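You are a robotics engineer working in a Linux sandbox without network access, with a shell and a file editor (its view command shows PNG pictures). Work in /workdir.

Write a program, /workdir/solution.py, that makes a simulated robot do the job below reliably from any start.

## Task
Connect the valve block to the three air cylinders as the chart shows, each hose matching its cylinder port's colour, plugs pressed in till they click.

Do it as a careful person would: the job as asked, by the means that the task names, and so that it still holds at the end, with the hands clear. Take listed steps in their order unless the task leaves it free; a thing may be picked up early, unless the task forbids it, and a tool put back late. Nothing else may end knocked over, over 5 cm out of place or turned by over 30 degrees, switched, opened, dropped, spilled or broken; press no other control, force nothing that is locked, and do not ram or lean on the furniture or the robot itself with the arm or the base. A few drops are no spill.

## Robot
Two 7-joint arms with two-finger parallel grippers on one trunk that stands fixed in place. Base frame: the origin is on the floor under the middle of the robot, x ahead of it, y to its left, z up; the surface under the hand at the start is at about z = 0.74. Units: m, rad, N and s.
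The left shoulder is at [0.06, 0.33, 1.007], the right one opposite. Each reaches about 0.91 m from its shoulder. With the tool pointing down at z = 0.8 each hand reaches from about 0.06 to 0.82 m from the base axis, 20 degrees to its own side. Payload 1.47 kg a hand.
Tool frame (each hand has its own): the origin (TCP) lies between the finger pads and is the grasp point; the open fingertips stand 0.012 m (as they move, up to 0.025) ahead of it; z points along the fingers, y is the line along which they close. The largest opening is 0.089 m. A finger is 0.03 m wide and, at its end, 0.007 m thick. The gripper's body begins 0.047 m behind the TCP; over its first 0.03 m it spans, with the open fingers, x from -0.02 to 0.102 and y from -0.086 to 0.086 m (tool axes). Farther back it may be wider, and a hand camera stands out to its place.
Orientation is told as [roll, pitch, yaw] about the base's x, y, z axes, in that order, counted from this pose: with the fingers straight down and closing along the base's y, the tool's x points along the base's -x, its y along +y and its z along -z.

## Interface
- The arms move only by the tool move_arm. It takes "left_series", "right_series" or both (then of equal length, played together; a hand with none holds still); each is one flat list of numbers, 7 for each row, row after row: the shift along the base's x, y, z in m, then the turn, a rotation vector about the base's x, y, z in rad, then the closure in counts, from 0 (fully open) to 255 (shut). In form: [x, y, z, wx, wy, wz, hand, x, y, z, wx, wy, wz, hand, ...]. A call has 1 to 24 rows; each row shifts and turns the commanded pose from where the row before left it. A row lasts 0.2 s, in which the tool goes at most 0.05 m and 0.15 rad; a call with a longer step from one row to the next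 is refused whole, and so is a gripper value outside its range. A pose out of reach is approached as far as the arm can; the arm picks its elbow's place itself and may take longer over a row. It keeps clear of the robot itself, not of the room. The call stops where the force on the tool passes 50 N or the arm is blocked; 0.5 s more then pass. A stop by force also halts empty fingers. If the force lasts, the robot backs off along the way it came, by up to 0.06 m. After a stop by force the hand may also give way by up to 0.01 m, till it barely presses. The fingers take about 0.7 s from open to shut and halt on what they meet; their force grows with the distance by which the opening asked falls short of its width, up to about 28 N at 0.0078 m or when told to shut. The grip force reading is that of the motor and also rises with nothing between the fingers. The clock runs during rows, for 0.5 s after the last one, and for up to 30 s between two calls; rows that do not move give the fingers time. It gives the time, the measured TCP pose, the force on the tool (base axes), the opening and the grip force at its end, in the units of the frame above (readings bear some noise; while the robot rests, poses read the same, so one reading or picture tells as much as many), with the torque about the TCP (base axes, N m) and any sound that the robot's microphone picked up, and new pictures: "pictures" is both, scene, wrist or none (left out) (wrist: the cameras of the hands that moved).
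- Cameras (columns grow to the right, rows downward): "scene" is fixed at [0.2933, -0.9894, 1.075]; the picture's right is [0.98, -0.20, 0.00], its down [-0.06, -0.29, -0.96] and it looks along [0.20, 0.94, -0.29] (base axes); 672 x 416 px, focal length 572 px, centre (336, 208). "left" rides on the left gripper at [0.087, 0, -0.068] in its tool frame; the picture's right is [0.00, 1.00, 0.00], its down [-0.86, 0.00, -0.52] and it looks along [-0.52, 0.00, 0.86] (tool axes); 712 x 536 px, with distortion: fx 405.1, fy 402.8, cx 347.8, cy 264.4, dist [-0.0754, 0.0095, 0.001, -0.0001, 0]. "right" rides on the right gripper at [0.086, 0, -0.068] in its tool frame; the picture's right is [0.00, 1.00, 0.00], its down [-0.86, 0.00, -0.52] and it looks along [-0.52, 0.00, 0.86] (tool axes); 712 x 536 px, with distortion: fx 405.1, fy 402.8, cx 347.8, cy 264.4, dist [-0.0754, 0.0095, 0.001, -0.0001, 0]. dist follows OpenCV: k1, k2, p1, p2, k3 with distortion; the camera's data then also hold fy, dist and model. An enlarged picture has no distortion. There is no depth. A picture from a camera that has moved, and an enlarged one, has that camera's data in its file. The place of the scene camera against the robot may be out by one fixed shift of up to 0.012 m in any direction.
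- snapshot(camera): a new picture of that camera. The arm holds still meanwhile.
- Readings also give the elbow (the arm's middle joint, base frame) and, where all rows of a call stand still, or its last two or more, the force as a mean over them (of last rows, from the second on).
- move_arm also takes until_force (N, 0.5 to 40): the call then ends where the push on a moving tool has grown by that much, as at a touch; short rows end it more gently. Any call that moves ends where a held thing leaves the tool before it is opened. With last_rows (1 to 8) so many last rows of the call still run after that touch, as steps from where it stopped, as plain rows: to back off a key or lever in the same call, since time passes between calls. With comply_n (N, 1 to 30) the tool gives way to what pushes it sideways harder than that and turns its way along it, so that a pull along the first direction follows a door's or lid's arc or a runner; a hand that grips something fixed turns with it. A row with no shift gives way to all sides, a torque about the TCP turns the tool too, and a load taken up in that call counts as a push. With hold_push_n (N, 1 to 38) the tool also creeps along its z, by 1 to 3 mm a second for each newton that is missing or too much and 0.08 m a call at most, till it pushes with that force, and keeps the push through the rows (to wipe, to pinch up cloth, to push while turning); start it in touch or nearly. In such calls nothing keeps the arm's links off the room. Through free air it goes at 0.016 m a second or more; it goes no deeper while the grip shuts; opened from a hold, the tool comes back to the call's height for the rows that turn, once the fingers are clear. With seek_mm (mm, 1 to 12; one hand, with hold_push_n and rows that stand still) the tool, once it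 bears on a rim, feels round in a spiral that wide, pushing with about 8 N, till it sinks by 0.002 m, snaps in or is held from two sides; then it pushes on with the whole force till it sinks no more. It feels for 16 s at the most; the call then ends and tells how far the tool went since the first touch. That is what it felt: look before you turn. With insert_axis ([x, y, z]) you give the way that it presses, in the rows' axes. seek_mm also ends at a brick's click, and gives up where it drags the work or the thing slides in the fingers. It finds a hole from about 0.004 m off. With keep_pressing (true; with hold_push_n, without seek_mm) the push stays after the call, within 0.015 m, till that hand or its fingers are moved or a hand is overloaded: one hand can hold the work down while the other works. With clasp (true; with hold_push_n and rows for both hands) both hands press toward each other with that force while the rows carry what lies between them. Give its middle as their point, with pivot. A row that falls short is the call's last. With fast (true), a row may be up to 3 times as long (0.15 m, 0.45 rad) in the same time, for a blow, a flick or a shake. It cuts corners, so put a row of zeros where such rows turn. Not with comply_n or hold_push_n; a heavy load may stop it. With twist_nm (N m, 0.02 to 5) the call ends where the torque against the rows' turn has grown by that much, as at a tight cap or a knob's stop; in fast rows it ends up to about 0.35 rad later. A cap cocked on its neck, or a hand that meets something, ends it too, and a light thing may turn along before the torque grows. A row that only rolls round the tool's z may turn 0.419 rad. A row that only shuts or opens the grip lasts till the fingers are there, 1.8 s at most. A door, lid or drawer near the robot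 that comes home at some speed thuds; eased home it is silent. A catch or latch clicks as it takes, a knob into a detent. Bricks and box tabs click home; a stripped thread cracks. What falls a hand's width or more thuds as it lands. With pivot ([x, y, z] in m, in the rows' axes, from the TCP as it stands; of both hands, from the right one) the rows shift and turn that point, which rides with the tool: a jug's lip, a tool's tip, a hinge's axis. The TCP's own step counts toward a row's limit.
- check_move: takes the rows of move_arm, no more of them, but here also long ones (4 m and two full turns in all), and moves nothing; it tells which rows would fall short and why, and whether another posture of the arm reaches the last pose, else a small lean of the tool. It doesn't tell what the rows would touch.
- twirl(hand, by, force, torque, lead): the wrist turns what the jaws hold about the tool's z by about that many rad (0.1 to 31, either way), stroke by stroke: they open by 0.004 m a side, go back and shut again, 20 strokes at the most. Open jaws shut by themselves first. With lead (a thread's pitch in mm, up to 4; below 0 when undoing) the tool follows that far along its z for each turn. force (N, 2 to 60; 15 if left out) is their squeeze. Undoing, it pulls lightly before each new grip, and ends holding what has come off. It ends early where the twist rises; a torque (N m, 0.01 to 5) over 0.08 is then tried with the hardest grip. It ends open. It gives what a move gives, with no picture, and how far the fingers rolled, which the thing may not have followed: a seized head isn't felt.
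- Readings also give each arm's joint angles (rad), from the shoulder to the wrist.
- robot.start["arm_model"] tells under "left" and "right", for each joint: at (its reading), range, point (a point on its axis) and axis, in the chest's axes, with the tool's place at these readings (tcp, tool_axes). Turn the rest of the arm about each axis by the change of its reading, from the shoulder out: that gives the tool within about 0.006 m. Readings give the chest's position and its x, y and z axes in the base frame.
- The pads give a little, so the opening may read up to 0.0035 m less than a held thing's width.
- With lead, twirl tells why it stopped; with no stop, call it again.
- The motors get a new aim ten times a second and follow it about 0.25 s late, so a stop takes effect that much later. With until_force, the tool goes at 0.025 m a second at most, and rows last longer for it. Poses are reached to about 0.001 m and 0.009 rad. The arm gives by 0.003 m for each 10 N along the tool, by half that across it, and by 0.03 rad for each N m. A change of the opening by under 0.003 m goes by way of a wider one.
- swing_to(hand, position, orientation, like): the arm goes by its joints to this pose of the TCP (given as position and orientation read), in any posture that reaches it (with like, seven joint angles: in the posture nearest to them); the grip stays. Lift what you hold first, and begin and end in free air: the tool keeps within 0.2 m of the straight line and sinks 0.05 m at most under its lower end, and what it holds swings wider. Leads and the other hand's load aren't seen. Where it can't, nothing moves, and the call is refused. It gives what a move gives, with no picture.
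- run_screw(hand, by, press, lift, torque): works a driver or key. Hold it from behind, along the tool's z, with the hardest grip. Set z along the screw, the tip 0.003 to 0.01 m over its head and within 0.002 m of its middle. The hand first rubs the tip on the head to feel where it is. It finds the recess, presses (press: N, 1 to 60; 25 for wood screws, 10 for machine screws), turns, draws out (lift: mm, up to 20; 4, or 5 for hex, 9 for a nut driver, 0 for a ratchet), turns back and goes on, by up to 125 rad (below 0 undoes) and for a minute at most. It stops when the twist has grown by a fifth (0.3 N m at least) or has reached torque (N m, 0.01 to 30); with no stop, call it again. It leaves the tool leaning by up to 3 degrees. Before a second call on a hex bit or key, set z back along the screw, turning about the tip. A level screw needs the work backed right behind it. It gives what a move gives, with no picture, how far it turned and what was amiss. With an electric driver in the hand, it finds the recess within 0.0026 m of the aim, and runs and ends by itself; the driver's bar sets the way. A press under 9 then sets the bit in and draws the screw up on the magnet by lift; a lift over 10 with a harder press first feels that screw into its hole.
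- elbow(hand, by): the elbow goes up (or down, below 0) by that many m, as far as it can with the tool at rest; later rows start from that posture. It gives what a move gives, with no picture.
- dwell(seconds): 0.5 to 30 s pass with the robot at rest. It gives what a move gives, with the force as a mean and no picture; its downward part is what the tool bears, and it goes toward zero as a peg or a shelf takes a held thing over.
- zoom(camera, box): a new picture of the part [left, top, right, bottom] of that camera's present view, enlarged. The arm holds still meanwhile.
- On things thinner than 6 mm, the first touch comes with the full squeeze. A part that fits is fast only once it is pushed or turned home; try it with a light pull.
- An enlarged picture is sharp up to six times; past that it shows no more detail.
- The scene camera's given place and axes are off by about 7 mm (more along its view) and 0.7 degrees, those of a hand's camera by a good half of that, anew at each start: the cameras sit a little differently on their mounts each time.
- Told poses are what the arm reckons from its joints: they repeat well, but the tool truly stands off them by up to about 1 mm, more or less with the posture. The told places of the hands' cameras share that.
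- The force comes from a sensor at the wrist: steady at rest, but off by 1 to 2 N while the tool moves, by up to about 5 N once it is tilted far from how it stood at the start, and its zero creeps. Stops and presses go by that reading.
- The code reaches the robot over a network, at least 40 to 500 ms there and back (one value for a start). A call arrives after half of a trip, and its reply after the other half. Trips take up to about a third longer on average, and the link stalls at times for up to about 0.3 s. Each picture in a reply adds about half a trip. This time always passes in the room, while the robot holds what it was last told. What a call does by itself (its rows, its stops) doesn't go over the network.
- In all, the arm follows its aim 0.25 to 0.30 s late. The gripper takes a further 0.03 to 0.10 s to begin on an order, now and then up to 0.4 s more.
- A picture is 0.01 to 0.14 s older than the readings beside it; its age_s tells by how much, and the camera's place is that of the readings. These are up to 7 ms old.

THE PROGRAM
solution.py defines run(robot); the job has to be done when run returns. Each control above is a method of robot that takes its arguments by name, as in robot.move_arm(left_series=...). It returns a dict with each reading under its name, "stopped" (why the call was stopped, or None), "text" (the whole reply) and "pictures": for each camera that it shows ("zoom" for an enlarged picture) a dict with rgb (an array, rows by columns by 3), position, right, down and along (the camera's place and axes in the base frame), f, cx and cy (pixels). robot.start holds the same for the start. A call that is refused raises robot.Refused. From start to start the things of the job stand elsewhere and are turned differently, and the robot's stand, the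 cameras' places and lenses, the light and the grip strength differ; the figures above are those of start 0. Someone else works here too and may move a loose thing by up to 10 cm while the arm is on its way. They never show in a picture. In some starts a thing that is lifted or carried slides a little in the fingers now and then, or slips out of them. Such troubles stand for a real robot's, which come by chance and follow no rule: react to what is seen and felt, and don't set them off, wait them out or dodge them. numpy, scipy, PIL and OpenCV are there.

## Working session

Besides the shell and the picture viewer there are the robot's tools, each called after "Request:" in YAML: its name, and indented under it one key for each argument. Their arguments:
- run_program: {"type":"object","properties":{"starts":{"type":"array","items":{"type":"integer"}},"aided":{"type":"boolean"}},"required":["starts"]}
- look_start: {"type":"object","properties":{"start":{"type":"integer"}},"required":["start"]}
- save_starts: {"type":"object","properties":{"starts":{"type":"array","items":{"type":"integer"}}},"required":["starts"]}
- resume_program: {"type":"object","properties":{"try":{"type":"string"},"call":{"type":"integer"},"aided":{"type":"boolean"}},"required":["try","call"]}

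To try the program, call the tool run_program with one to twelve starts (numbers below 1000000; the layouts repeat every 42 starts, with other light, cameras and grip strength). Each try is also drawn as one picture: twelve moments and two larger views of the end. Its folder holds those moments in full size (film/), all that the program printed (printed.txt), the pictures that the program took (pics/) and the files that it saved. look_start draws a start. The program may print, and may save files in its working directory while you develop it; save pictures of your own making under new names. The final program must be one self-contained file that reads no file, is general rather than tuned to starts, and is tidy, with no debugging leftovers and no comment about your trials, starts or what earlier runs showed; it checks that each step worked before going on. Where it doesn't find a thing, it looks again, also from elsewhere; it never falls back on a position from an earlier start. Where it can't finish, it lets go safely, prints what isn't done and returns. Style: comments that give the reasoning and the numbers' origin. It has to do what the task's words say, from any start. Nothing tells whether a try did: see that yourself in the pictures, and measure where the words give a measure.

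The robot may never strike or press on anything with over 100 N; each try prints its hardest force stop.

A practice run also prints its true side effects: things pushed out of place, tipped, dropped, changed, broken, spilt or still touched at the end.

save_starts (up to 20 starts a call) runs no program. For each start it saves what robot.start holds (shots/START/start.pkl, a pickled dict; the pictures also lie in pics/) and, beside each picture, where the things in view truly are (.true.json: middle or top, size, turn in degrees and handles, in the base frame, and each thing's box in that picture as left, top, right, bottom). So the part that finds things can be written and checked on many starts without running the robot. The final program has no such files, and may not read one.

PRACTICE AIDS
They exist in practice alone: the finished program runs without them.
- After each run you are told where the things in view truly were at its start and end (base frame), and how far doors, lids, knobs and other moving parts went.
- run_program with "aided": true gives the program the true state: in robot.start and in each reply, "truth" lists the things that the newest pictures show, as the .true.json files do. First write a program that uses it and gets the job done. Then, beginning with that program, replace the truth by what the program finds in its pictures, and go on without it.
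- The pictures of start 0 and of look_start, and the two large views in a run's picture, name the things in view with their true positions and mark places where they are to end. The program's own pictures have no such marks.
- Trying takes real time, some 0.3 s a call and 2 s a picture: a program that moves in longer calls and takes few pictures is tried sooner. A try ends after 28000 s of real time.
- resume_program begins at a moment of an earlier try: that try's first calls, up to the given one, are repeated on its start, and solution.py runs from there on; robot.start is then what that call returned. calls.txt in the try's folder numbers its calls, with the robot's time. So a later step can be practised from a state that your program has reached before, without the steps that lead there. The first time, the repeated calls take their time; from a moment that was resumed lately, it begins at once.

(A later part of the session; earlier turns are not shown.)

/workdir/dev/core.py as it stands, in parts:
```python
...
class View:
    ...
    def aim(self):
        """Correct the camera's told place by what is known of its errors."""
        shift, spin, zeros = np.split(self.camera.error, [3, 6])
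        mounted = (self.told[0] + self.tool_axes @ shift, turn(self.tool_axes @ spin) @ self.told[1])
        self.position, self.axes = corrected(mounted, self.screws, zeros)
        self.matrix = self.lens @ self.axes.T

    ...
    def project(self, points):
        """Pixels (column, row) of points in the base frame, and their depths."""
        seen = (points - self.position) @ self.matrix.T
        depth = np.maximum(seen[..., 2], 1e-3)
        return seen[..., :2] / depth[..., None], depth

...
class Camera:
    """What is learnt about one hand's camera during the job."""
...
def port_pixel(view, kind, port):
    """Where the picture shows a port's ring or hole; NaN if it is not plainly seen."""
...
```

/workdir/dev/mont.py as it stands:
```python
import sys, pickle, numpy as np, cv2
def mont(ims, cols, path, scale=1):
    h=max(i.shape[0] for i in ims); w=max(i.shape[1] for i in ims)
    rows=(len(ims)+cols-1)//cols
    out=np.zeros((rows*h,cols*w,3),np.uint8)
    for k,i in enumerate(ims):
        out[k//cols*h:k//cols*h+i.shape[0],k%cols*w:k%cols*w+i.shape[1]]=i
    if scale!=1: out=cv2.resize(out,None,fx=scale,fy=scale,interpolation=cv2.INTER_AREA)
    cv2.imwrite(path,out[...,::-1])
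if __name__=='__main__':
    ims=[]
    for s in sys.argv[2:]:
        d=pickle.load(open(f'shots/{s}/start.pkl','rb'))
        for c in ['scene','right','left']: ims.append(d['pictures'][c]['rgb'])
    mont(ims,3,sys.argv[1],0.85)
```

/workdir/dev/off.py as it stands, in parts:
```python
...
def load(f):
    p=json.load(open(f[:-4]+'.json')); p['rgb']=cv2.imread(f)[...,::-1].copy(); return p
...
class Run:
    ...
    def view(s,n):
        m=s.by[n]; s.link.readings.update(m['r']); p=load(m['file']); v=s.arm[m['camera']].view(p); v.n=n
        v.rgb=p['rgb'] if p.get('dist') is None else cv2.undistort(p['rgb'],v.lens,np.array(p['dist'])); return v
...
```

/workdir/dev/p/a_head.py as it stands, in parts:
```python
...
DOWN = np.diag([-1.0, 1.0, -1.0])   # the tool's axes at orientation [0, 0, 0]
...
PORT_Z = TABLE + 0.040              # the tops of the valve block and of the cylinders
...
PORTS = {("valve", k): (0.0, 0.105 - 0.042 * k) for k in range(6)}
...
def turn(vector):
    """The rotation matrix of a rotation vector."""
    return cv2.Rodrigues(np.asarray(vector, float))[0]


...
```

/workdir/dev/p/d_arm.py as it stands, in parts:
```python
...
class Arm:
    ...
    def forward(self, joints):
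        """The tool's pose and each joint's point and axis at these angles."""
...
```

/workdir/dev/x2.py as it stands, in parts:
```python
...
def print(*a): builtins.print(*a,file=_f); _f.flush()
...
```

```bash
cd /workdir/dev; cat > t22.py <<'EOF'
from off import *
for run in sys.argv[1:]:
    r=Run(run); ms=[m for m in r.M if m['tag']=='survey'][2:]; views=[r.view(m['n']) for m in ms]
    cal=[c for c in r.all if 'cal' in c][-1]['cal']; place=np.array(cal[0])
    cams=[r.arm['left'].camera,r.arm['right'].camera]
    ports=np.array(list(r.room.ports.values()))+0.0016*Z
    pix=np.array([[port_pixel(v,k[0],p) for k,p in zip(PORTS,ports)] for v in views]); seen=np.isfinite(pix[...,0])
    isv=np.array([k[0]=='valve' for k in PORTS])
    told=[v.told for v in views]; tcp=[(np.array(m['r'][m['camera']+'_position']),Rotation.from_euler('xyz',m['r'][m['camera']+'_orientation']).as_matrix()@DOWN) for m in ms]
    print(run)
    rig=[]
    for h in('left','right'):
        k=[i for i,m in enumerate(ms) if m['camera']==h]
        P=np.array([(told[i][0]-tcp[i][0])@tcp[i][1] for i in k]); Q=Rotation.from_matrix([tcp[i][1].T@told[i][1] for i in k]); q=Q.mean()
        W=np.array([told[i][0]-tcp[i][0]-tcp[i][1]@Camera.PLACE for i in k])
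        print('  ',h,'mount',P.mean(0)*1e3,'sd',P.std(0)*1e3,'rot sd mrad',(Q*q.inv()).as_rotvec().std(0)*1e3,'world',W.mean(0)*1e3,W.std(0)*1e3)
        rig.append((P.mean(0),q.as_matrix()))
    def fit(js,freez,mode):
        for v,t,c,m in zip(views,told,tcp,ms):
            p,q=rig[m['camera']=='right']
            v.told=t if mode==0 else (c[0]+c[1]@p,c[1]@q) if mode==1 else (c[0]+c[1]@p,t[1])
        exp=[0.004]*3+[0.007]*3+[js]*7
        def mis(x):
            for c,e in zip(cams,x[4:].reshape(2,-1)): c.error=e.copy()
            for v in views: v.aim()
            A=turn(x[2]*Z); P=np.array([np.append(x[:2],PORT_Z)+A@(*xy,0) for xy in PORTS.values()]); P[:,2]+=x[3]+0.0003*isv
            e=(np.array([v.project(P)[0] for v in views])[seen]-pix[seen])/0.3
            return np.concatenate([e.ravel(),(x[4:].reshape(2,-1)/exp).ravel(),x[3:4]/freez])
        x=least_squares(mis,np.concatenate([place,np.zeros(1),cal[1],cal[2]]),loss='soft_l1',f_scale=2,x_scale=0.001).x; e=mis(x)
        print('     mode',mode,'rms px %.2f'%(0.3*np.sqrt(np.mean(e[:2*seen.sum()]**2))),'z',np.round(x[3]*1e3,1),np.round(x[:2]*1e3,1),'L',np.round(x[10:17]*1e3,1),'R',np.round(x[23:]*1e3,1))
    for mode in(0,1,2): fit(0.0015,0.01,mode)
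EOF
python3 t22.py 022_start7 022_start5 022_start24 022_start34 022_start22
```

```text
022_start7
   left mount [ 86.9585  -0.2827 -68.4099] sd [0.3117 0.4722 0.594 ] rot sd mrad [1.0897 1.2383 0.4688] world [0.1354 0.2904 0.4591] [0.2755 0.5629 0.4651]
   right mount [ 86.8566   0.2952 -68.6822] sd [0.8349 0.3812 0.2815] rot sd mrad [0.8948 0.3936 1.135 ] world [ 0.1572 -0.7348  0.8101] [0.2881 0.3414 0.2725]
     mode 0 rms px 0.14 z 1.3 [578.   45.2] L [-0.1 -0.5  0.7 -0.5  0.1  0.6 -0.1] R [ 0.8 -0.3 -0.3 -0.  -0.5  0.1  0.2]
     mode 1 rms px 0.37 z 0.3 [578.   45.1] L [ 0.8  0.3 -0.3 -0.3 -0.3 -0.3 -0.2] R [-0.2 -1.  -0.5  1.1 -1.   0.2  0.3]
     mode 2 rms px 0.34 z 0.3 [578.5  45.5] L [-0.3  1.1  0.1 -1.7 -0.6 -0.1 -0.2] R [ 0.2 -0.7 -0.7  0.1 -1.4 -0.2  0.2]
022_start5
   left mount [ 86.9577   0.0759 -68.8218] sd [0.5244 0.854  0.8478] rot sd mrad [1.2264 1.1617 1.7174] world [ 0.4369 -0.1201  1.1807] [0.2293 0.4352 0.7515]
   right mount [ 86.632    0.3461 -69.7095] sd [1.0421 0.7643 0.2978] rot sd mrad [0.9653 0.6715 0.5809] world [-0.7306 -0.5763  1.9583] [0.3179 0.3189 0.1813]
     mode 0 rms px 0.16 z 1.6 [528.1  44. ] L [ 2.  -1.3 -0.2  0.6 -0.1  0.1  0.1] R [-2.1  2.3  0.6 -1.4  0.5 -0.5  0. ]
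     mode 1 rms px 0.36 z -0.0 [528.   45.3] L [-1.4 -4.   1.   3.5 -0.4 -1.2  0.4] R [ 1.5  2.  -1.7 -1.8  0.6 -0.2 -0.4]
     mode 2 rms px 0.34 z -0.6 [528.3  44.8] L [-1.8 -2.8  1.8  2.3 -0.3 -1.7  0.1] R [-0.4  1.9 -0.1 -0.9 -0.1 -0.6 -0.3]
022_start24
   left mount [ 86.4467   0.0999 -68.3795] sd [0.5735 0.3147 0.9077] rot sd mrad [2.0305 1.7142 1.6964] world [-0.7286 -0.0899  0.2883] [0.5486 0.4549 0.763 ]
   right mount [ 87.0563  -0.4422 -69.4016] sd [0.9124 1.1248 0.7604] rot sd mrad [2.6607 1.2992 1.7658] world [0.2435 0.4625 1.9376] [0.5486 0.5495 0.4566]
     mode 0 rms px 0.43 z 1.4 [428.4 -53.2] L [ 0.3 -0.4 -2.8  0.1 -1.1 -0.3  0.5] R [ 4.3 -2.2 -3.3  2.5 -0.2 -2.6  0.8]
     mode 1 rms px 0.26 z 0.3 [428.1 -55.5] L [ 1.9  2.1 -1.5 -3.5  0.6 -0.4  0.1] R [ 2.1 -4.8 -4.2  3.1  0.4 -1.6  0.2]
     mode 2 rms px 0.66 z 0.5 [428.  -54.3] L [ 1.5  6.9 -1.7 -6.9 -0.2  1.9  0.4] R [ 3.  -4.5 -3.7  2.7 -0.1 -1.5  0.4]
022_start34
   left mount [ 87.1781   0.1406 -68.2329] sd [0.26   0.382  0.3916] rot sd mrad [0.8298 1.517  1.354 ] world [ 0.2991 -0.0224  0.3685] [0.3288 0.283  0.2423]
   right mount [ 86.9099   0.5284 -69.3154] sd [0.8962 0.3109 0.241 ] rot sd mrad [1.4856 0.405  0.871 ] world [-0.1155 -0.894   1.4336] [0.1813 0.2012 0.1853]
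     mode 0 rms px 0.29 z 1.7 [ 528.  -104.6] L [ 0.3 -3.4 -0.5  2.  -0.7  0.4 -0.8] R [-2.4 -0.2  3.6 -0.4  1.6 -2.6  0.2]
     mode 1 rms px 0.20 z 0.6 [ 528.  -104.8] L [-1.3 -0.6  1.3 -0.5 -0.1  0.6 -0.5] R [-1.2 -1.9  1.   1.4  1.1 -1.5 -0.2]
     mode 2 rms px 0.29 z 1.2 [ 527.9 -103.7] L [-1.6 -0.9 -0.2  0.3 -0.3  1.6 -0.5] R [-0.6 -2.   2.3 -0.3  1.7 -1.9 -0. ]
022_start22
   left mount [ 86.8122   0.1461 -68.4364] sd [0.9375 0.3312 0.3808] rot sd mrad [1.0438 1.4346 1.1736] world [-0.2761 -0.6335  0.683 ] [0.4971 0.2676 0.3431]
   right mount [ 86.9337  -0.7346 -69.6326] sd [0.7852 0.8178 0.7197] rot sd mrad [1.2726 1.5973 1.5181] world [-0.7982  0.6114  1.9261] [0.2778 0.3462 0.3088]
     mode 0 rms px 0.26 z 1.2 [528.3  95.8] L [-2.1 -0.  -0.9  0.1  0.4  0.4 -0.4] R [-0.6  2.3  0.8 -3.6 -0.7 -0.1 -0.2]
     mode 1 rms px 0.39 z 0.7 [529.   95.6] L [-0.7 -1.1 -1.4 -1.7  1.1  0.9  0.4] R [-0.  -1.2 -0.  -2.4  0.3 -0.2  0.2]
     mode 2 rms px 0.41 z 0.4 [528.7  94.7] L [ 1.3 -0.4 -1.7 -1.5  1.1  0.8 -0.2] R [-0.8 -1.   0.6 -0.8 -1.  -0.1  0.2]
```

```bash
cd /workdir/dev; cat > t23.py <<'EOF'
from off import *
R=Run('022_start7'); last=None
for m in R.all[:75]:
    if 'swing' in m: last=m
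    if 'n' in m and last:
        h=m['camera']; p=json.load(open(m['file'][:-4]+'.json')); r=m['r']; ax=Rotation.from_euler('xyz',r[h+'_orientation']).as_matrix()@DOWN
        fk=R.arm[h].forward(np.array(r[h+'_joint angles']))[0]
        print(m['n'],h[0],r['t'],'dq',np.round((np.array(r[h+'_joint angles'])-last['q1'])*1e3).astype(int),'pos-cmd',np.round((np.array(r[h+'_position'])-last['swing']['position'])*1e3,1),'cam-tcp',np.round((np.array(p['position'])-r[h+'_position']-ax@Camera.PLACE)*1e3,1),'fk-tcp',np.round((fk[0]-r[h+'_position'])*1e3,1),p.get('age_s'))
print({k:v for k,v in p.items()}); print(m['r'].keys())
EOF
python3 t23.py; sed -n 1,12p /workdir/runs/022_start7/calls.txt | cut -c1-200
```

```text
5 l 11.0 dq [0 0 0 0 0 0 0] pos-cmd [ 0.1 -0.1 -0.2] cam-tcp [-0.2  0.5  0.3] fk-tcp [-0.3 -0.1  0.4] 0.018
7 l 14.4 dq [0 0 0 0 0 0 0] pos-cmd [ 0.2  0.1 -0.4] cam-tcp [0.2 0.  0.3] fk-tcp [ 0.1  0.8 -0.1] 0.02
9 l 18.8 dq [0 0 0 0 0 0 0] pos-cmd [ 0.2  0.3 -0.6] cam-tcp [-0.2 -0.2 -0.2] fk-tcp [ 0.4 -0.1  0.2] 0.029
11 l 20.6 dq [0 0 0 0 0 0 0] pos-cmd [ 0.1 -0.1  0.6] cam-tcp [ 0.5  0.3 -0.2] fk-tcp [ 0.6 -0.2  0.6] 0.032
13 l 22.9 dq [0 0 0 0 0 0 0] pos-cmd [ 0.   0.3 -0.9] cam-tcp [0.1 0.3 1.3] fk-tcp [ 0.6 -0.1  1. ] 0.042
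15 l 24.8 dq [0 0 0 0 0 0 0] pos-cmd [0.3 0.2 0.4] cam-tcp [-0.2  0.5  0.5] fk-tcp [ 0.3  0.2 -0.7] 0.028
17 l 27.0 dq [0 0 0 0 0 0 0] pos-cmd [-0.3 -0.9 -0.1] cam-tcp [-0.1  1.6  0.9] fk-tcp [-0.1 -0.7  0.1] 0.041
19 l 29.4 dq [0 0 0 0 0 0 0] pos-cmd [-0.1  0.9  0.1] cam-tcp [0.5 0.1 0.4] fk-tcp [ 0.  -0.2  0.8] 0.021
21 l 33.4 dq [0 0 0 0 0 0 0] pos-cmd [0.5 0.4 0.4] cam-tcp [ 0.1 -0.3  0.5] fk-tcp [0.3 1.2 0. ] 0.02
23 l 35.3 dq [0 0 0 0 0 0 0] pos-cmd [ 0.2 -0.3  0.8] cam-tcp [0.4 0.1 0.5] fk-tcp [0.2 0.6 0.3] 0.029
26 r 44.1 dq [0 0 0 0 0 0 0] pos-cmd [0.1 0.7 0.4] cam-tcp [ 0.2 -0.2  0.8] fk-tcp [-0.  -0.1 -0.4] 0.029
28 r 46.0 dq [0 0 0 0 0 0 0] pos-cmd [0.1 0.1 0.1] cam-tcp [ 0.3 -1.2  0.2] fk-tcp [ 0.1 -0.4 -0.4] 0.042
30 r 48.2 dq [0 0 0 0 0 0 0] pos-cmd [ 0.3 -0.3 -0.6] cam-tcp [-0.2 -0.6  1. ] fk-tcp [ 0.1  0.4 -0.2] 0.044
32 r 50.4 dq [0 0 0 0 0 0 0] pos-cmd [ 0.1  0.3 -0.7] cam-tcp [ 0.2 -0.9  1. ] fk-tcp [ 0.3 -0.3  0.4] 0.031
34 r 51.9 dq [0 0 0 0 0 0 0] pos-cmd [-0.  -0.4  0.3] cam-tcp [ 0.5 -1.2  0.9] fk-tcp [ 0.2 -0.4 -0.7] 0.034
36 r 54.4 dq [0 0 0 0 0 0 0] pos-cmd [ 1.2  0.1 -0.4] cam-tcp [ 0.3 -0.7  1.1] fk-tcp [-0.3  0.5  1. ] 0.017
38 r 57.4 dq [0 0 0 0 0 0 0] pos-cmd [1.3 0.1 0.1] cam-tcp [-0.4 -0.6  0.6] fk-tcp [-0.  -0.  -0.2] 0.026
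41 r 63.9 dq [0 0 0 0 0 0 0] pos-cmd [ 0.9 -0.1  0.6] cam-tcp [ 0.4 -0.4  0.8] fk-tcp [ 0.   0.1 -0. ] 0.035
43 r 69.2 dq [0 0 0 0 0 0 0] pos-cmd [ 1.  -0.   0.4] cam-tcp [ 0.3 -0.6  0.8] fk-tcp [-0.4  0.6 -0.1] 0.024
45 r 71.9 dq [0 0 0 0 0 0 0] pos-cmd [-0.4 -0.2 -1. ] cam-tcp [ 0.1 -0.7  1.4] fk-tcp [-0.2 -0.2 -0.2] 0.026
47 r 75.4 dq [0 0 0 0 0 0 0] pos-cmd [0.3 0.2 0.6] cam-tcp [ 0.3 -0.7  0.9] fk-tcp [-0.2  0.3 -0.9] 0.039
49 r 77.9 dq [0 0 0 0 0 0 0] pos-cmd [-0.3  0.4  0. ] cam-tcp [ 0.3 -0.9  1.4] fk-tcp [-0.3 -0.3 -0.4] 0.028
51 r 80.5 dq [0 0 0 0 0 0 0] pos-cmd [ 0.1 -0.2  0.2] cam-tcp [-0.1 -0.3  0.9] fk-tcp [ 0.  -0.1 -0.2] 0.035
53 r 83.3 dq [0 0 0 0 0 0 0] pos-cmd [-0.3 -0.1  0.2] cam-tcp [-0.  -0.5  0. ] fk-tcp [ 0.2  0.1 -0.1] 0.044
55 r 95.3 dq [0 0 0 0 0 0 0] pos-cmd [-0.3  0.6 -0.2] cam-tcp [1.1 0.3 1. ] fk-tcp [ 0.2 -0.3 -0.4] 0.025
57 r 98.8 dq [0 0 0 0 0 0 0] pos-cmd [-0.3 -1.2 -0.4] cam-tcp [-0.3 -0.8  1.2] fk-tcp [-0.2 -0.3  0.2] 0.034
59 r 101.9 dq [0 0 0 0 0 0 0] pos-cmd [-0.6 -0.7 -0.1] cam-tcp [ 0.5 -0.7  1.4] fk-tcp [-0.1 -0.1 -0.5] 0.034
62 l 116.2 dq [0 0 0 0 0 0 0] pos-cmd [-0.2  0.6 -0.4] cam-tcp [-0.1  0.1  0.5] fk-tcp [ 0.   0.2 -0.6] 0.05
64 l 119.0 dq [0 0 0 0 0 0 0] pos-cmd [0.  0.4 0. ] cam-tcp [0.1 0.2 0.8] fk-tcp [0.1 0.  0.5] 0.049
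66 l 121.7 dq [0 0 0 0 0 0 0] pos-cmd [0.1 0.9 0.2] cam-tcp [-0.1 -0.   0.5] fk-tcp [-0.3 -0.5 -0.2] 0.022
68 l 124.0 dq [0 0 0 0 0 0 0] pos-cmd [-0.   0.7  0.3] cam-tcp [-0.1  0.2 -0.6] fk-tcp [ 0.   0.6 -0.3] 0.035
70 l 126.8 dq [0 0 0 0 0 0 0] pos-cmd [-0.3  1.  -0.4] cam-tcp [-0.   0.5  0.7] fk-tcp [-0.4 -0.2 -0.4] 0.031
72 l 130.1 dq [0 0 0 0 0 0 0] pos-cmd [ 0.5  0.5 -0.2] cam-tcp [0.3 0.3 0.4] fk-tcp [-0.1 -0.2  0.2] 0.034
{'position': [0.3525, 0.1182, 1.1198], 'right': [0.6602, -0.715, 0.2302], 'down': [-0.5466, -0.6675, -0.5056], 'along': [0.5152, 0.2079, -0.8315], 'f': 405.1, 'cx': 347.8, 'cy': 264.4, 'fy': 402.8, 'dist': [-0.0754, 0.0095, 0.001, -0.0001, 0], 'model': 'radial', 'age_s': 0.034}
1 1.3 s move_arm
2 2.8 s move_arm
3 6.2 s swing_to
4 11.0 s swing_to
5 11.1 s snapshot
6 14.4 s swing_to
7 14.5 s snapshot
8 18.8 s swing_to
9 18.9 s snapshot
10 20.6 s swing_to
11 20.7 s snapshot
12 22.9 s swing_toTraceback (most recent call last):
  File "/workdir/dev/t23.py", line 9, in <module>
    print({k:v for k,v in p.items()}); print(m['r'].keys())
                                             ~^^^^^
KeyError: 'r'
```

```bash
cd /workdir/dev; cat > t24.py <<'EOF'
from off import *
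for run in ('022_start24','022_start22'):
  R=Run(run); n=0
  for m in R.M:
    if m['tag'] in('measure',) and n<14:
        n+=1
        h=m['camera']; p=json.load(open(m['file'][:-4]+'.json')); r=m['r']; ax=Rotation.from_euler('xyz',r[h+'_orientation']).as_matrix()@DOWN
        print(m['n'],h[0],r['t'],r[h+'_position'],r[h+'_orientation'],p['position'],p['along'],'cam-tcp',np.round((np.array(p['position'])-r[h+'_position']-ax@Camera.PLACE)*1e3,1),r[h+'_joint angles'])
EOF
python3 t24.py | cut -c1-230
```

```text
99 l 207.7 [0.4531, 0.1184, 0.91] [0.323, -0.834, -2.234] [0.5005, 0.2153, 0.8906] [-0.3672, -0.9155, -0.1644] cam-tcp [-1.  -0.1  1.7] [0.017, 0.098, 0.101, 2.262, 0.97, 1.169, 0.585]
107 l 214.7 [0.4535, 0.1186, 0.9102] [0.326, -0.832, -2.236] [0.5006, 0.2153, 0.8906] [-0.3667, -0.9157, -0.1646] cam-tcp [-1.3 -0.3  1.3] [0.017, 0.096, 0.101, 2.264, 0.972, 1.166, 0.583]
115 l 221.6 [0.4534, 0.1186, 0.9102] [0.326, -0.832, -2.236] [0.5006, 0.2153, 0.8906] [-0.3667, -0.9157, -0.1646] cam-tcp [-1.2 -0.3  1.3] [0.017, 0.096, 0.101, 2.264, 0.972, 1.166, 0.583]
163 l 306.9 [0.5699, 0.1725, 0.8913] [0.6, -0.878, -2.096] [0.5852, 0.2765, 0.8616] [-0.0182, -0.9983, -0.0558] cam-tcp [-1.  -0.7  1.4] [-0.063, 0.293, 0.04, 2.135, 1.29, 1.042, 0.403]
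213 r 406.0 [0.4505, -0.2988, 0.8757] [-1.372, 0.445, -3.103] [0.5252, -0.3619, 0.9271] [-0.4264, 0.8231, -0.3751] cam-tcp [-0.6  0.7  1.8] [-0.592, 0.426, 0.079, 2.225, 1.056, 1.6, -1.574]
259 r 499.6 [0.494, -0.2811, 0.8438] [-1.264, 0.551, -3.112] [0.5589, -0.3429, 0.9086] [-0.3294, 0.8065, -0.4909] cam-tcp [-0.4  1.1  1.8] [-0.503, 0.48, 0.089, 2.194, 1.178, 1.433, -1.679]
261 r 503.6 [0.4631, -0.2824, 0.8634] [-1.224, -0.333, 2.644] [0.5116, -0.3801, 0.8591] [-0.1308, 0.9858, -0.1056] cam-tcp [0.1 1.3 2.3] [-0.471, 0.194, 0.037, 2.51, 1.375, 1.292, -0.761]
270 r 511.6 [0.4633, -0.2824, 0.8634] [-1.223, -0.332, 2.644] [0.5119, -0.3801, 0.8592] [-0.1314, 0.9857, -0.1059] cam-tcp [0.2 1.3 2.2] [-0.471, 0.194, 0.037, 2.508, 1.374, 1.293, -0.761]
279 r 519.5 [0.4633, -0.2824, 0.8634] [-1.223, -0.332, 2.645] [0.5119, -0.3801, 0.8592] [-0.1314, 0.9857, -0.1059] cam-tcp [0.1 1.3 2.2] [-0.471, 0.194, 0.037, 2.508, 1.374, 1.293, -0.761]
288 r 527.8 [0.4633, -0.2824, 0.8634] [-1.223, -0.332, 2.644] [0.5119, -0.3801, 0.8592] [-0.1314, 0.9857, -0.1059] cam-tcp [0.2 1.3 2.2] [-0.471, 0.194, 0.037, 2.508, 1.374, 1.293, -0.761]
297 r 535.8 [0.4633, -0.2824, 0.8634] [-1.223, -0.332, 2.645] [0.5119, -0.3801, 0.8592] [-0.1314, 0.9857, -0.1059] cam-tcp [0.1 1.3 2.2] [-0.471, 0.194, 0.037, 2.508, 1.374, 1.293, -0.761]
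80 l 168.4 [0.4695, 0.2772, 0.8666] [1.143, -0.482, -2.543] [0.5086, 0.3783, 0.8526] [-0.0774, -0.9942, -0.0746] cam-tcp [-0.5 -0.8  1.3] [-0.339, 0.154, -0.054, 2.513, 1.395, 1.246, -0.546]
128 l 271.1 [0.6452, 0.3263, 0.8952] [0.972, -0.524, -2.445] [0.6813, 0.4288, 0.8858] [-0.0761, -0.9845, -0.1579] cam-tcp [-0.3 -1.2  0.9] [-0.405, 0.499, 0.099, 1.843, 1.18, 1.161, -0.065]
137 l 280.9 [0.6453, 0.3261, 0.8951] [0.972, -0.524, -2.445] [0.6814, 0.4288, 0.8858] [-0.0762, -0.9845, -0.1579] cam-tcp [-0.3 -1.   1. ] [-0.405, 0.499, 0.099, 1.843, 1.18, 1.161, -0.065]
146 l 290.3 [0.6453, 0.3261, 0.8951] [0.972, -0.524, -2.445] [0.6814, 0.4288, 0.8858] [-0.0762, -0.9845, -0.1579] cam-tcp [-0.3 -1.   1. ] [-0.405, 0.499, 0.099, 1.843, 1.18, 1.161, -0.065]
175 r 344.5 [0.5791, -0.1285, 0.9354] [-0.393, -0.92, 2.215] [0.6193, -0.2254, 0.9065] [-0.3013, 0.951, -0.0701] cam-tcp [-0.6  0.8  2.3] [-0.031, 0.419, 0.07, 1.799, 0.988, 1.304, 0.684]
222 r 450.2 [0.6179, -0.1303, 0.8555] [-1.201, -0.22, 3.123] [0.7056, -0.1949, 0.8626] [-0.5547, 0.8094, -0.1926] cam-tcp [-1.4  0.5  2.1] [-0.169, 0.719, 0.18, 1.695, 1.166, 1.288, -0.553]
224 r 452.0 [0.6176, -0.1304, 0.8558] [-1.199, -0.218, 3.123] [0.7055, -0.1949, 0.8627] [-0.5549, 0.8093, -0.1928] cam-tcp [-1.2  0.5  1.6] [-0.168, 0.717, 0.18, 1.698, 1.168, 1.286, -0.555]
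342 l 751.4 [0.4311, 0.1247, 0.9528] [0.646, -0.538, -1.853] [0.42, 0.2335, 0.9561] [0.2724, -0.907, -0.321] cam-tcp [-0.3 -1.1  1.3] [0.705, -0.445, -0.159, 2.749, 1.288, 0.188, 0.798]
538 l 1187.3 [0.44, 0.1219, 0.8999] [0.914, -0.531, -2.158] [0.4487, 0.2309, 0.8927] [0.17, -0.9675, -0.1873] cam-tcp [ 0.3 -0.8  1.1] [0.311, -0.232, 0.049, 2.721, 2.03, 0.574, -0.23]
546 l 1196.2 [0.4407, 0.122, 0.8999] [0.914, -0.531, -2.158] [0.4487, 0.2309, 0.8928] [0.1697, -0.9675, -0.1874] cam-tcp [-0.4 -0.9  1.2] [0.311, -0.23, 0.047, 2.719, 2.028, 0.574, -0.23]
735 l 1630.5 [0.4333, 0.143, 0.8915] [1.098, -0.187, -2.445] [0.4643, 0.2465, 0.9072] [0.0412, -0.9568, -0.2878] cam-tcp [-0.1 -1.5  1.4] [0.152, -0.229, 0.07, 2.794, 2.039, 0.761, -0.78]
902 l 2047.0 [0.4492, 0.1275, 0.8706] [1.152, -0.461, -2.438] [0.4774, 0.2324, 0.8578] [0.033, -0.9962, -0.0813] cam-tcp [-0.4 -0.8  1.1] [0.122, -0.016, 0.026, 2.712, 2.021, 0.96, -0.644]
```

```bash
cd /workdir/dev; wc -l p/*.py; cat p/a_head.py p/b_view.py p/c_room.py
```

```text
   73 p/a_head.py
  123 p/b_view.py
  140 p/c_room.py
  300 p/d_arm.py
  190 p/e_survey.py
  299 p/f_plugs.py
  159 p/g_plan.py
  581 p/h_job.py
 1865 total
"""Connect the valve block to the three air cylinders as the chart shows."""
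import collections
import itertools
import re

import cv2
import numpy as np
from scipy import ndimage
from scipy.optimize import least_squares
from scipy.spatial.transform import Rotation

X, Y, Z = np.eye(3)
DOWN = np.diag([-1.0, 1.0, -1.0])   # the tool's axes at orientation [0, 0, 0]
COLOURS = ("red", "blue")
NO_SPHERES = np.zeros((0, 4))       # spheres are rows of middle and radius

# Sizes in m, measured by triangulation in the hand cameras' pictures.
TABLE = 0.74                        # from the task
PORT_Z = TABLE + 0.040              # the tops of the valve block and of the cylinders
HOLE_R, RING_R = 0.004, 0.01375     # a port's hole, the coloured ring round a cylinder's port,
RAISED = {"valve": 0.00185, "red": 0.0015, "blue": 0.0015}      # which show this far above the tops
PIN_R, PIN_L = 0.0035, 0.014        # a plug, from its tip backward: brass pin,
BARREL_R, BARREL_L = 0.007, 0.028   # coloured barrel
SLEEVE_L = 0.008                    # and black sleeve
HOSE_R, HOSE_L = 0.00225, 0.40       # the hose between two sleeves

# The ports in the fixture's frame: origin in the middle of the valve block's row of holes,
# x toward the cylinders, y to the left. Valve ports and cylinders are counted from the left.
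PORTS = {("valve", k): (0.0, 0.105 - 0.042 * k) for k in range(6)}
PORTS.update({(colour, k): (x, 0.095 - 0.095 * k)
              for colour, x in (("blue", 0.092), ("red", 0.172)) for k in range(3)})


class Trouble(Exception):
    """A step did not work; the caller looks again and tries anew."""


class Refusal(Trouble):
    """A move was not made because there is no way for it."""


def unit(v):
    v = np.asarray(v, float)
    return v / np.maximum(np.linalg.norm(v, axis=-1, keepdims=True), 1e-12)


def norm(v):
    return np.linalg.norm(v, axis=-1)


def turn(vector):
    """The rotation matrix of a rotation vector."""
    return cv2.Rodrigues(np.asarray(vector, float))[0]


def about(axis, degrees):
    return turn(np.asarray(axis, float) * np.radians(degrees))


def turn_between(first, second):
    """The rotation vector that turns the first set of axes into the second."""
    return Rotation.from_matrix(second @ first.T).as_rotvec()


def leaning(azimuth, lean):
    """Tool axes: fingers leaning from straight down toward the azimuth, camera on that side."""
    return about(Z, azimuth) @ about(Y, -lean) @ about(Z, 180) @ DOWN


def corrected(pose, screws, zeros):
    """Where a pose on an arm's last link truly is if the joints' zeros are off by that much."""
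    spin, shift = (zeros @ screws).reshape(2, 3)
    return pose[0] + np.cross(spin, pose[0]) + shift, turn(spin) @ pose[1]


# ---------------------------------------------------------------- pictures

class View:
    """A hand camera's picture, freed of distortion, with maps of its colours."""

    def __init__(self, picture, camera, tool_axes, screws, hands):
        self.camera, self.tool_axes, self.screws, self.hands = camera, tool_axes, screws, hands
        self.fields, self.screen = {}, None
        self.told = (np.array(picture["position"], float),
                     np.array([picture["right"], picture["down"], picture["along"]], float).T)
        self.lens = np.array([[picture["f"], 0, picture["cx"]],
                              [0, picture.get("fy", picture["f"]), picture["cy"]], [0, 0, 1.0]])
        self.f = picture["f"]
        rgb = np.ascontiguousarray(picture["rgb"])
        if picture.get("dist") is not None:
            rgb = cv2.undistort(rgb, self.lens, np.array(picture["dist"], float))
        self.aim()
        self.paint(cv2.GaussianBlur(rgb.astype(np.float32), (0, 0), 0.6))

    def aim(self):
        """Correct the camera's told place by what is known of its errors."""
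        shift, spin, zeros = np.split(self.camera.error, [3, 6])
        mounted = (self.told[0] + self.tool_axes @ shift, turn(self.tool_axes @ spin) @ self.told[1])
        self.position, self.axes = corrected(mounted, self.screws, zeros)
        self.matrix = self.lens @ self.axes.T

    def paint(self, rgb):
        """Maps that are about 1 on a colour, 0.5 on its edge and 0 on the table.

        They use the logarithms of red and blue over green, less those of the table, which
        cancels brightness and colour cast. Red lies near (1.2, 0), blue near (-0.7, 0.75),
        brass near (0.15, -0.9) and white near (-0.1, 0.2)."""
        logs = np.log(rgb + 6)
        red, blue = logs[..., 0] - logs[..., 1], logs[..., 2] - logs[..., 1]
        if self.camera.cast is None:        # a camera's first picture shows mostly table
            self.camera.cast = np.median(red[:300]), np.median(blue[:300])
        red, blue = red - self.camera.cast[0], blue - self.camera.cast[1]
        self.light = rgb.max(2)
        maps = {"red": np.minimum(red / 0.8, 1.5 + blue / 0.7),
                "blue": np.minimum((blue - red) / 1.16, blue / 0.6),
                "brass": np.minimum(-blue / 0.66, 1.7 - red / 0.4)}
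        maps["dark"] = 1.6 - 2.2 * self.light / (0.7 * np.median(self.light))
        self.maps = {name: np.clip(m, 0, 1).astype(np.float32) for name, m in maps.items()}

    def project(self, points):
        """Pixels (column, row) of points in the base frame, and their depths."""
        seen = (points - self.position) @ self.matrix.T
        depth = np.maximum(seen[..., 2], 1e-3)
        return seen[..., :2] / depth[..., None], depth

    def rays(self, pixels):
        pixels = np.asarray(pixels, float)
        ones = np.ones(pixels.shape[:-1] + (1,))
        return unit(np.concatenate([pixels, ones], -1) @ np.linalg.inv(self.matrix).T)

    def at_height(self, pixels, z):
        rays = self.rays(pixels)
        return self.position + rays * ((z - self.position[2]) / rays[..., 2])[..., None]

    def sample(self, image, points, outside=0.0):
        pixels = self.project(points)[0]
        return ndimage.map_coordinates(image, [pixels[..., 1], pixels[..., 0]], order=1,
                                       cval=outside)

    def shade(self, room):
        """Note, for every second pixel, the depth at which a fixed thing or a hand is met."""
        rows, columns = self.light.shape
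        rays = self.rays(np.indices((columns // 2 + 1, rows // 2 + 1)).T * 2)
        self.screen = room.reach(self.position, rays, self.hands) * (rays @ self.axes[:, 2])
        return self

    def inside(self, name, points):
        """How deep (m) the points appear inside that colour: below 0 outside, NaN if hidden."""
        if name not in self.fields:         # at twice the resolution, for fractions of a pixel
            mask = (cv2.resize(self.maps[name], None, fx=2, fy=2) > 0.5).astype(np.uint8)
            inner, outer = (cv2.distanceTransform(m, cv2.DIST_L2, 5) for m in (mask, 1 - mask))
            self.fields[name] = np.where(mask, inner - 0.5, 0.5 - np.minimum(outer, 1e4)) / 2
        pixels, depth = self.project(points)
        framed = np.clip(pixels, 4, np.array(self.light.shape[::-1]) - 5)
        column, row = np.moveaxis((2 * framed + 1).astype(int), -1, 0)
        seen = (framed == pixels).all(-1) & (depth < self.screen[row // 4, column // 4] + 0.004)
        return np.where(seen, self.fields[name][row, column] * depth / self.f, np.nan)

    def flat(self, image, corner, column_step, row_step, size):
        """The image as it lies on a plane, given by a corner and the steps of one pixel."""
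        warp = self.matrix @ np.array([column_step, row_step, corner - self.position]).T
        return cv2.warpPerspective(image, warp, size, flags=cv2.INTER_LINEAR | cv2.WARP_INVERSE_MAP)


class Camera:
    """What is learnt about one hand's camera during the job."""

    PLACE = np.array([0.087, 0, -0.068])    # in the tool frame, from the task
    SLANT = 31.0                            # degrees between its view and the tool's z
    LIFT = 11.0                             # aim this far above the middle, clear of the fingers

    def __init__(self):
        # Its mount's shift and turn in the tool's axes, then the zeros of the arm's joints.
        self.error, self.cast = np.zeros(13), None

    @classmethod
    def pose(cls, eye, target, azimuth):
        """The tool's pose that shows the target from the eye, picture's top toward the azimuth."""
        along = unit(target - eye)
        tilt = turn(unit(np.cross(-Z, along)) * np.arccos(-along[2]))
        axes = tilt @ leaning(azimuth, cls.SLANT - cls.LIFT)
        return eye - axes @ cls.PLACE, axes

    @classmethod
    def slopes(cls, pose, points):
        """How far to the right and down the points lie per m of depth, and their depths."""
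        x, y, z = (((points - pose[0]) @ pose[1] - cls.PLACE) @ about(Y, -cls.SLANT)).T
        z = np.maximum(z, 0.02)
        return y / z, -x / z, z

    @classmethod
    def shows(cls, pose, points):
        """Whether the points lie in the picture and outside the wedge that the fingers fill."""
        right, down, _ = cls.slopes(pose, points)
        return (np.abs(right) < 0.78) & (np.abs(down) < 0.58) & (
            (down < 0.05) | (np.abs(right) > 0.23 + 0.8 * down))


# ---------------------------------------------------------------- what the hands may not hit

def hand_boxes(width):
    """The hand as boxes (low corner, high corner) in the tool frame, at a small opening.

    The fingers come first. Their sizes are the task's; the rest was measured in pictures of
    one hand taken by the other."""
    w = width / 2
    finger = [(-.015, .015, w, w + .007, -.017, .025),          # pad
              (-.008, .008, w, w + .0135, -.020, .016),         # its backing
              (-.015, .015, w, w + .020, -.050, -.016),         # links
              (-.007, .007, w, w + .051, -.075, -.035)]         # knuckle
    boxes = [b for f in finger for b in (f, f[:2] + (-f[3], -f[2]) + f[4:])]
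    boxes += [(-.030, .030, -.052, .052, -.100, -.047),         # body
              (-.037, .037, -.052, .052, -.190, -.100),
              (-.056, -.030, -.016, .016, -.122, -.082),        # block on its back
              (.072, .107, -.013, .013, -.101, -.066),          # camera
              (.035, .080, -.006, .006, -.130, -.087)]          # and its stalk
    return np.array(boxes).reshape(-1, 3, 2).transpose(0, 2, 1)


def hand_points(width):
    """Points along the edges of the hand's boxes."""
    points = []
    for low, high in hand_boxes(width):
        counts = np.ceil((high - low) / 0.012).astype(int)
        index = np.indices(counts + 1).reshape(3, -1).T
        on_edge = ((index == 0) | (index == counts)).sum(1) >= 2
        points.append(low + index[on_edge] / counts * (high - low))
    return np.concatenate(points)


def hand_gaps(pose, width, points):
    """Distances from points (rows) to the hand's boxes (columns), below 0 inside."""
    local = ((np.reshape(points, (-1, 3)) - pose[0]) @ pose[1])[:, None]
    boxes = hand_boxes(width)
    out = np.maximum(boxes[:, 0] - local, local - boxes[:, 1])
    return norm(np.maximum(out, 0)) + np.minimum(out.max(2), 0)


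HAND_RADII = np.array([.03, .06, .055, .025])


def hand_spheres(position, axes):
    """The fingers, the body (twice) and the camera as spheres (HAND_RADII), for many poses."""
    middles = np.array([(0, 0, 0), (0, 0, -.07), (0, 0, -.13), (.087, 0, -.085)])
    return position[:, None] + middles @ axes.transpose(0, 2, 1)


def box_planes(low, high, origin, axes):
    """The outward normals and the offsets of a box's six faces."""
    normals = np.concatenate([axes.T, -axes.T])
    return normals, normals @ origin + np.concatenate([high, -np.array(low)])


class Room:
    """The fixed things, each as a solid bounded by six planes."""

    def __init__(self):
        self.hoses = np.zeros((0, 3))       # points on the hoses that stand up from the table
        self.posts = np.zeros((0, 3))       # the tops of the plugs that stand in ports
        self.clear()

    def clear(self):
        self.normals, self.offsets = np.zeros((0, 6, 3)), np.zeros((0, 6))
        self.origin, self.axes, self.ports = np.zeros(3), np.eye(3), {}
        self.add_box((0.2, -2, 0), (2, 2, TABLE))

    def add(self, normals, offsets):
        self.normals = np.concatenate([self.normals, [normals]])
        self.offsets = np.concatenate([self.offsets, [offsets]])

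    def add_box(self, low, high):
        self.add(*box_planes(low, high, self.origin, self.axes))

    def add_fixture(self, x, y, yaw):
        """Valve block, cylinders and what stands round the table, measured from the valve row."""
        self.origin, self.axes = np.array([x, y, 0.0]), turn(yaw * Z)
        self.ports = {key: self.place(x, y, PORT_Z) for key, (x, y) in PORTS.items()}
        self.add_box((-.033, -.126, 0), (.024, .126, PORT_Z))
        self.add_box((-.058, -.112, 0), (0, .112, PORT_Z - .004))        # solenoids
        self.add_box((-.018, -.151, 0), (.010, .151, TABLE + .005))      # screw tabs
        for y in (-.095, 0, .095):
            self.add_box((.062, y - .024, 0), (.197, y + .024, PORT_Z + .001))
            self.add_box((.190, y - .010, 0), (.240, y + .010, PORT_Z - .010))   # piston rod
        self.add_box((.112, -.143, 0), (.146, .143, TABLE + .005))
        self.add_box((-2, .600, 0), (2, 2, 3))                           # walls
        self.add_box((.555, -2, 0), (2, 2, 3))
        self.add_box((-.135, -2, 0), (2, -.720, 1.0))                    # things on the next table

    def add_chart(self, corner, axes, width, height):
        """The leaning board with all that is behind it; axes: along, up and out of its face."""
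        along, up, out = axes.T
        back, top = -unit(out * [1, 1, 0]), corner + height * up
        normals = np.array([out, along, -along, Z, back, -back])
        points = [corner, corner + width * along, corner, top, top + 0.05 * back, corner]
        self.add(normals, np.sum(normals * points, 1) + 0.005)

    def place(self, x, y, z):
        return self.origin + self.axes @ (x, y, z)

    def local(self, points):
        return (points - self.origin) @ self.axes

    def gaps(self, points):
        """Each point's distance from the nearest solid (a little short of it near edges)."""
        planes = np.reshape(points, (-1, 3)) @ self.normals.reshape(-1, 3).T - self.offsets.ravel()
        return planes.reshape(len(planes), -1, 6).max(2).min(1)

    def reach(self, eye, rays, hands=()):
        """How far each ray runs from the eye before it meets one of the hands, which are given
        as (pose, opening), or a solid other than the table."""
        solids = list(zip(self.normals[1:], self.offsets[1:]))
        for pose, width in hands:
            solids += [box_planes(low - 0.001, high + 0.001, *pose) for low, high in hand_boxes(width)]
        flat = rays.reshape(-1, 3).T.astype(np.float32)
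        reach = np.full(flat.shape[1], 9, np.float32)
        for normals, offsets in solids:
            slope = normals.astype(np.float32) @ flat + np.float32(1e-9)
            meets = (offsets - normals @ eye).astype(np.float32)[:, None] / slope
            enter = np.where(slope < 0, meets, -9).max(0)
            leave = np.where(slope > 0, meets, 9).min(0)
            reach = np.where((0 < enter) & (enter < leave), np.minimum(reach, enter), reach)
        return reach.reshape(rays.shape[:-1])

    def brushing(self, position, axes, middles, wary):
        """For each of many poses, a cost per metre of way for brushing through standing hoses.

        These sway and are not always seen, so a wary hand shuns all the space they may fill."""
        spheres = np.concatenate([hand_spheres(position, axes), middles[:, -3:]], 1)
        radii = np.append(HAND_RADII, [.06, .05, .05])
        near = radii + 0.01 - norm(spheres[:, :, None] - self.hoses).min(2, initial=9)
        cost = 200 * np.maximum(near, 0).max(1)
        if wary and len(self.posts):
            out = np.abs(self.local(spheres) - (.08, 0, .86)) - (.11, .19, .125)
            gaps = norm(np.maximum(out, 0)) + np.minimum(out.max(2), 0)
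            cost += 50 * np.maximum(radii - gaps, 0).max(1)
        return cost
```

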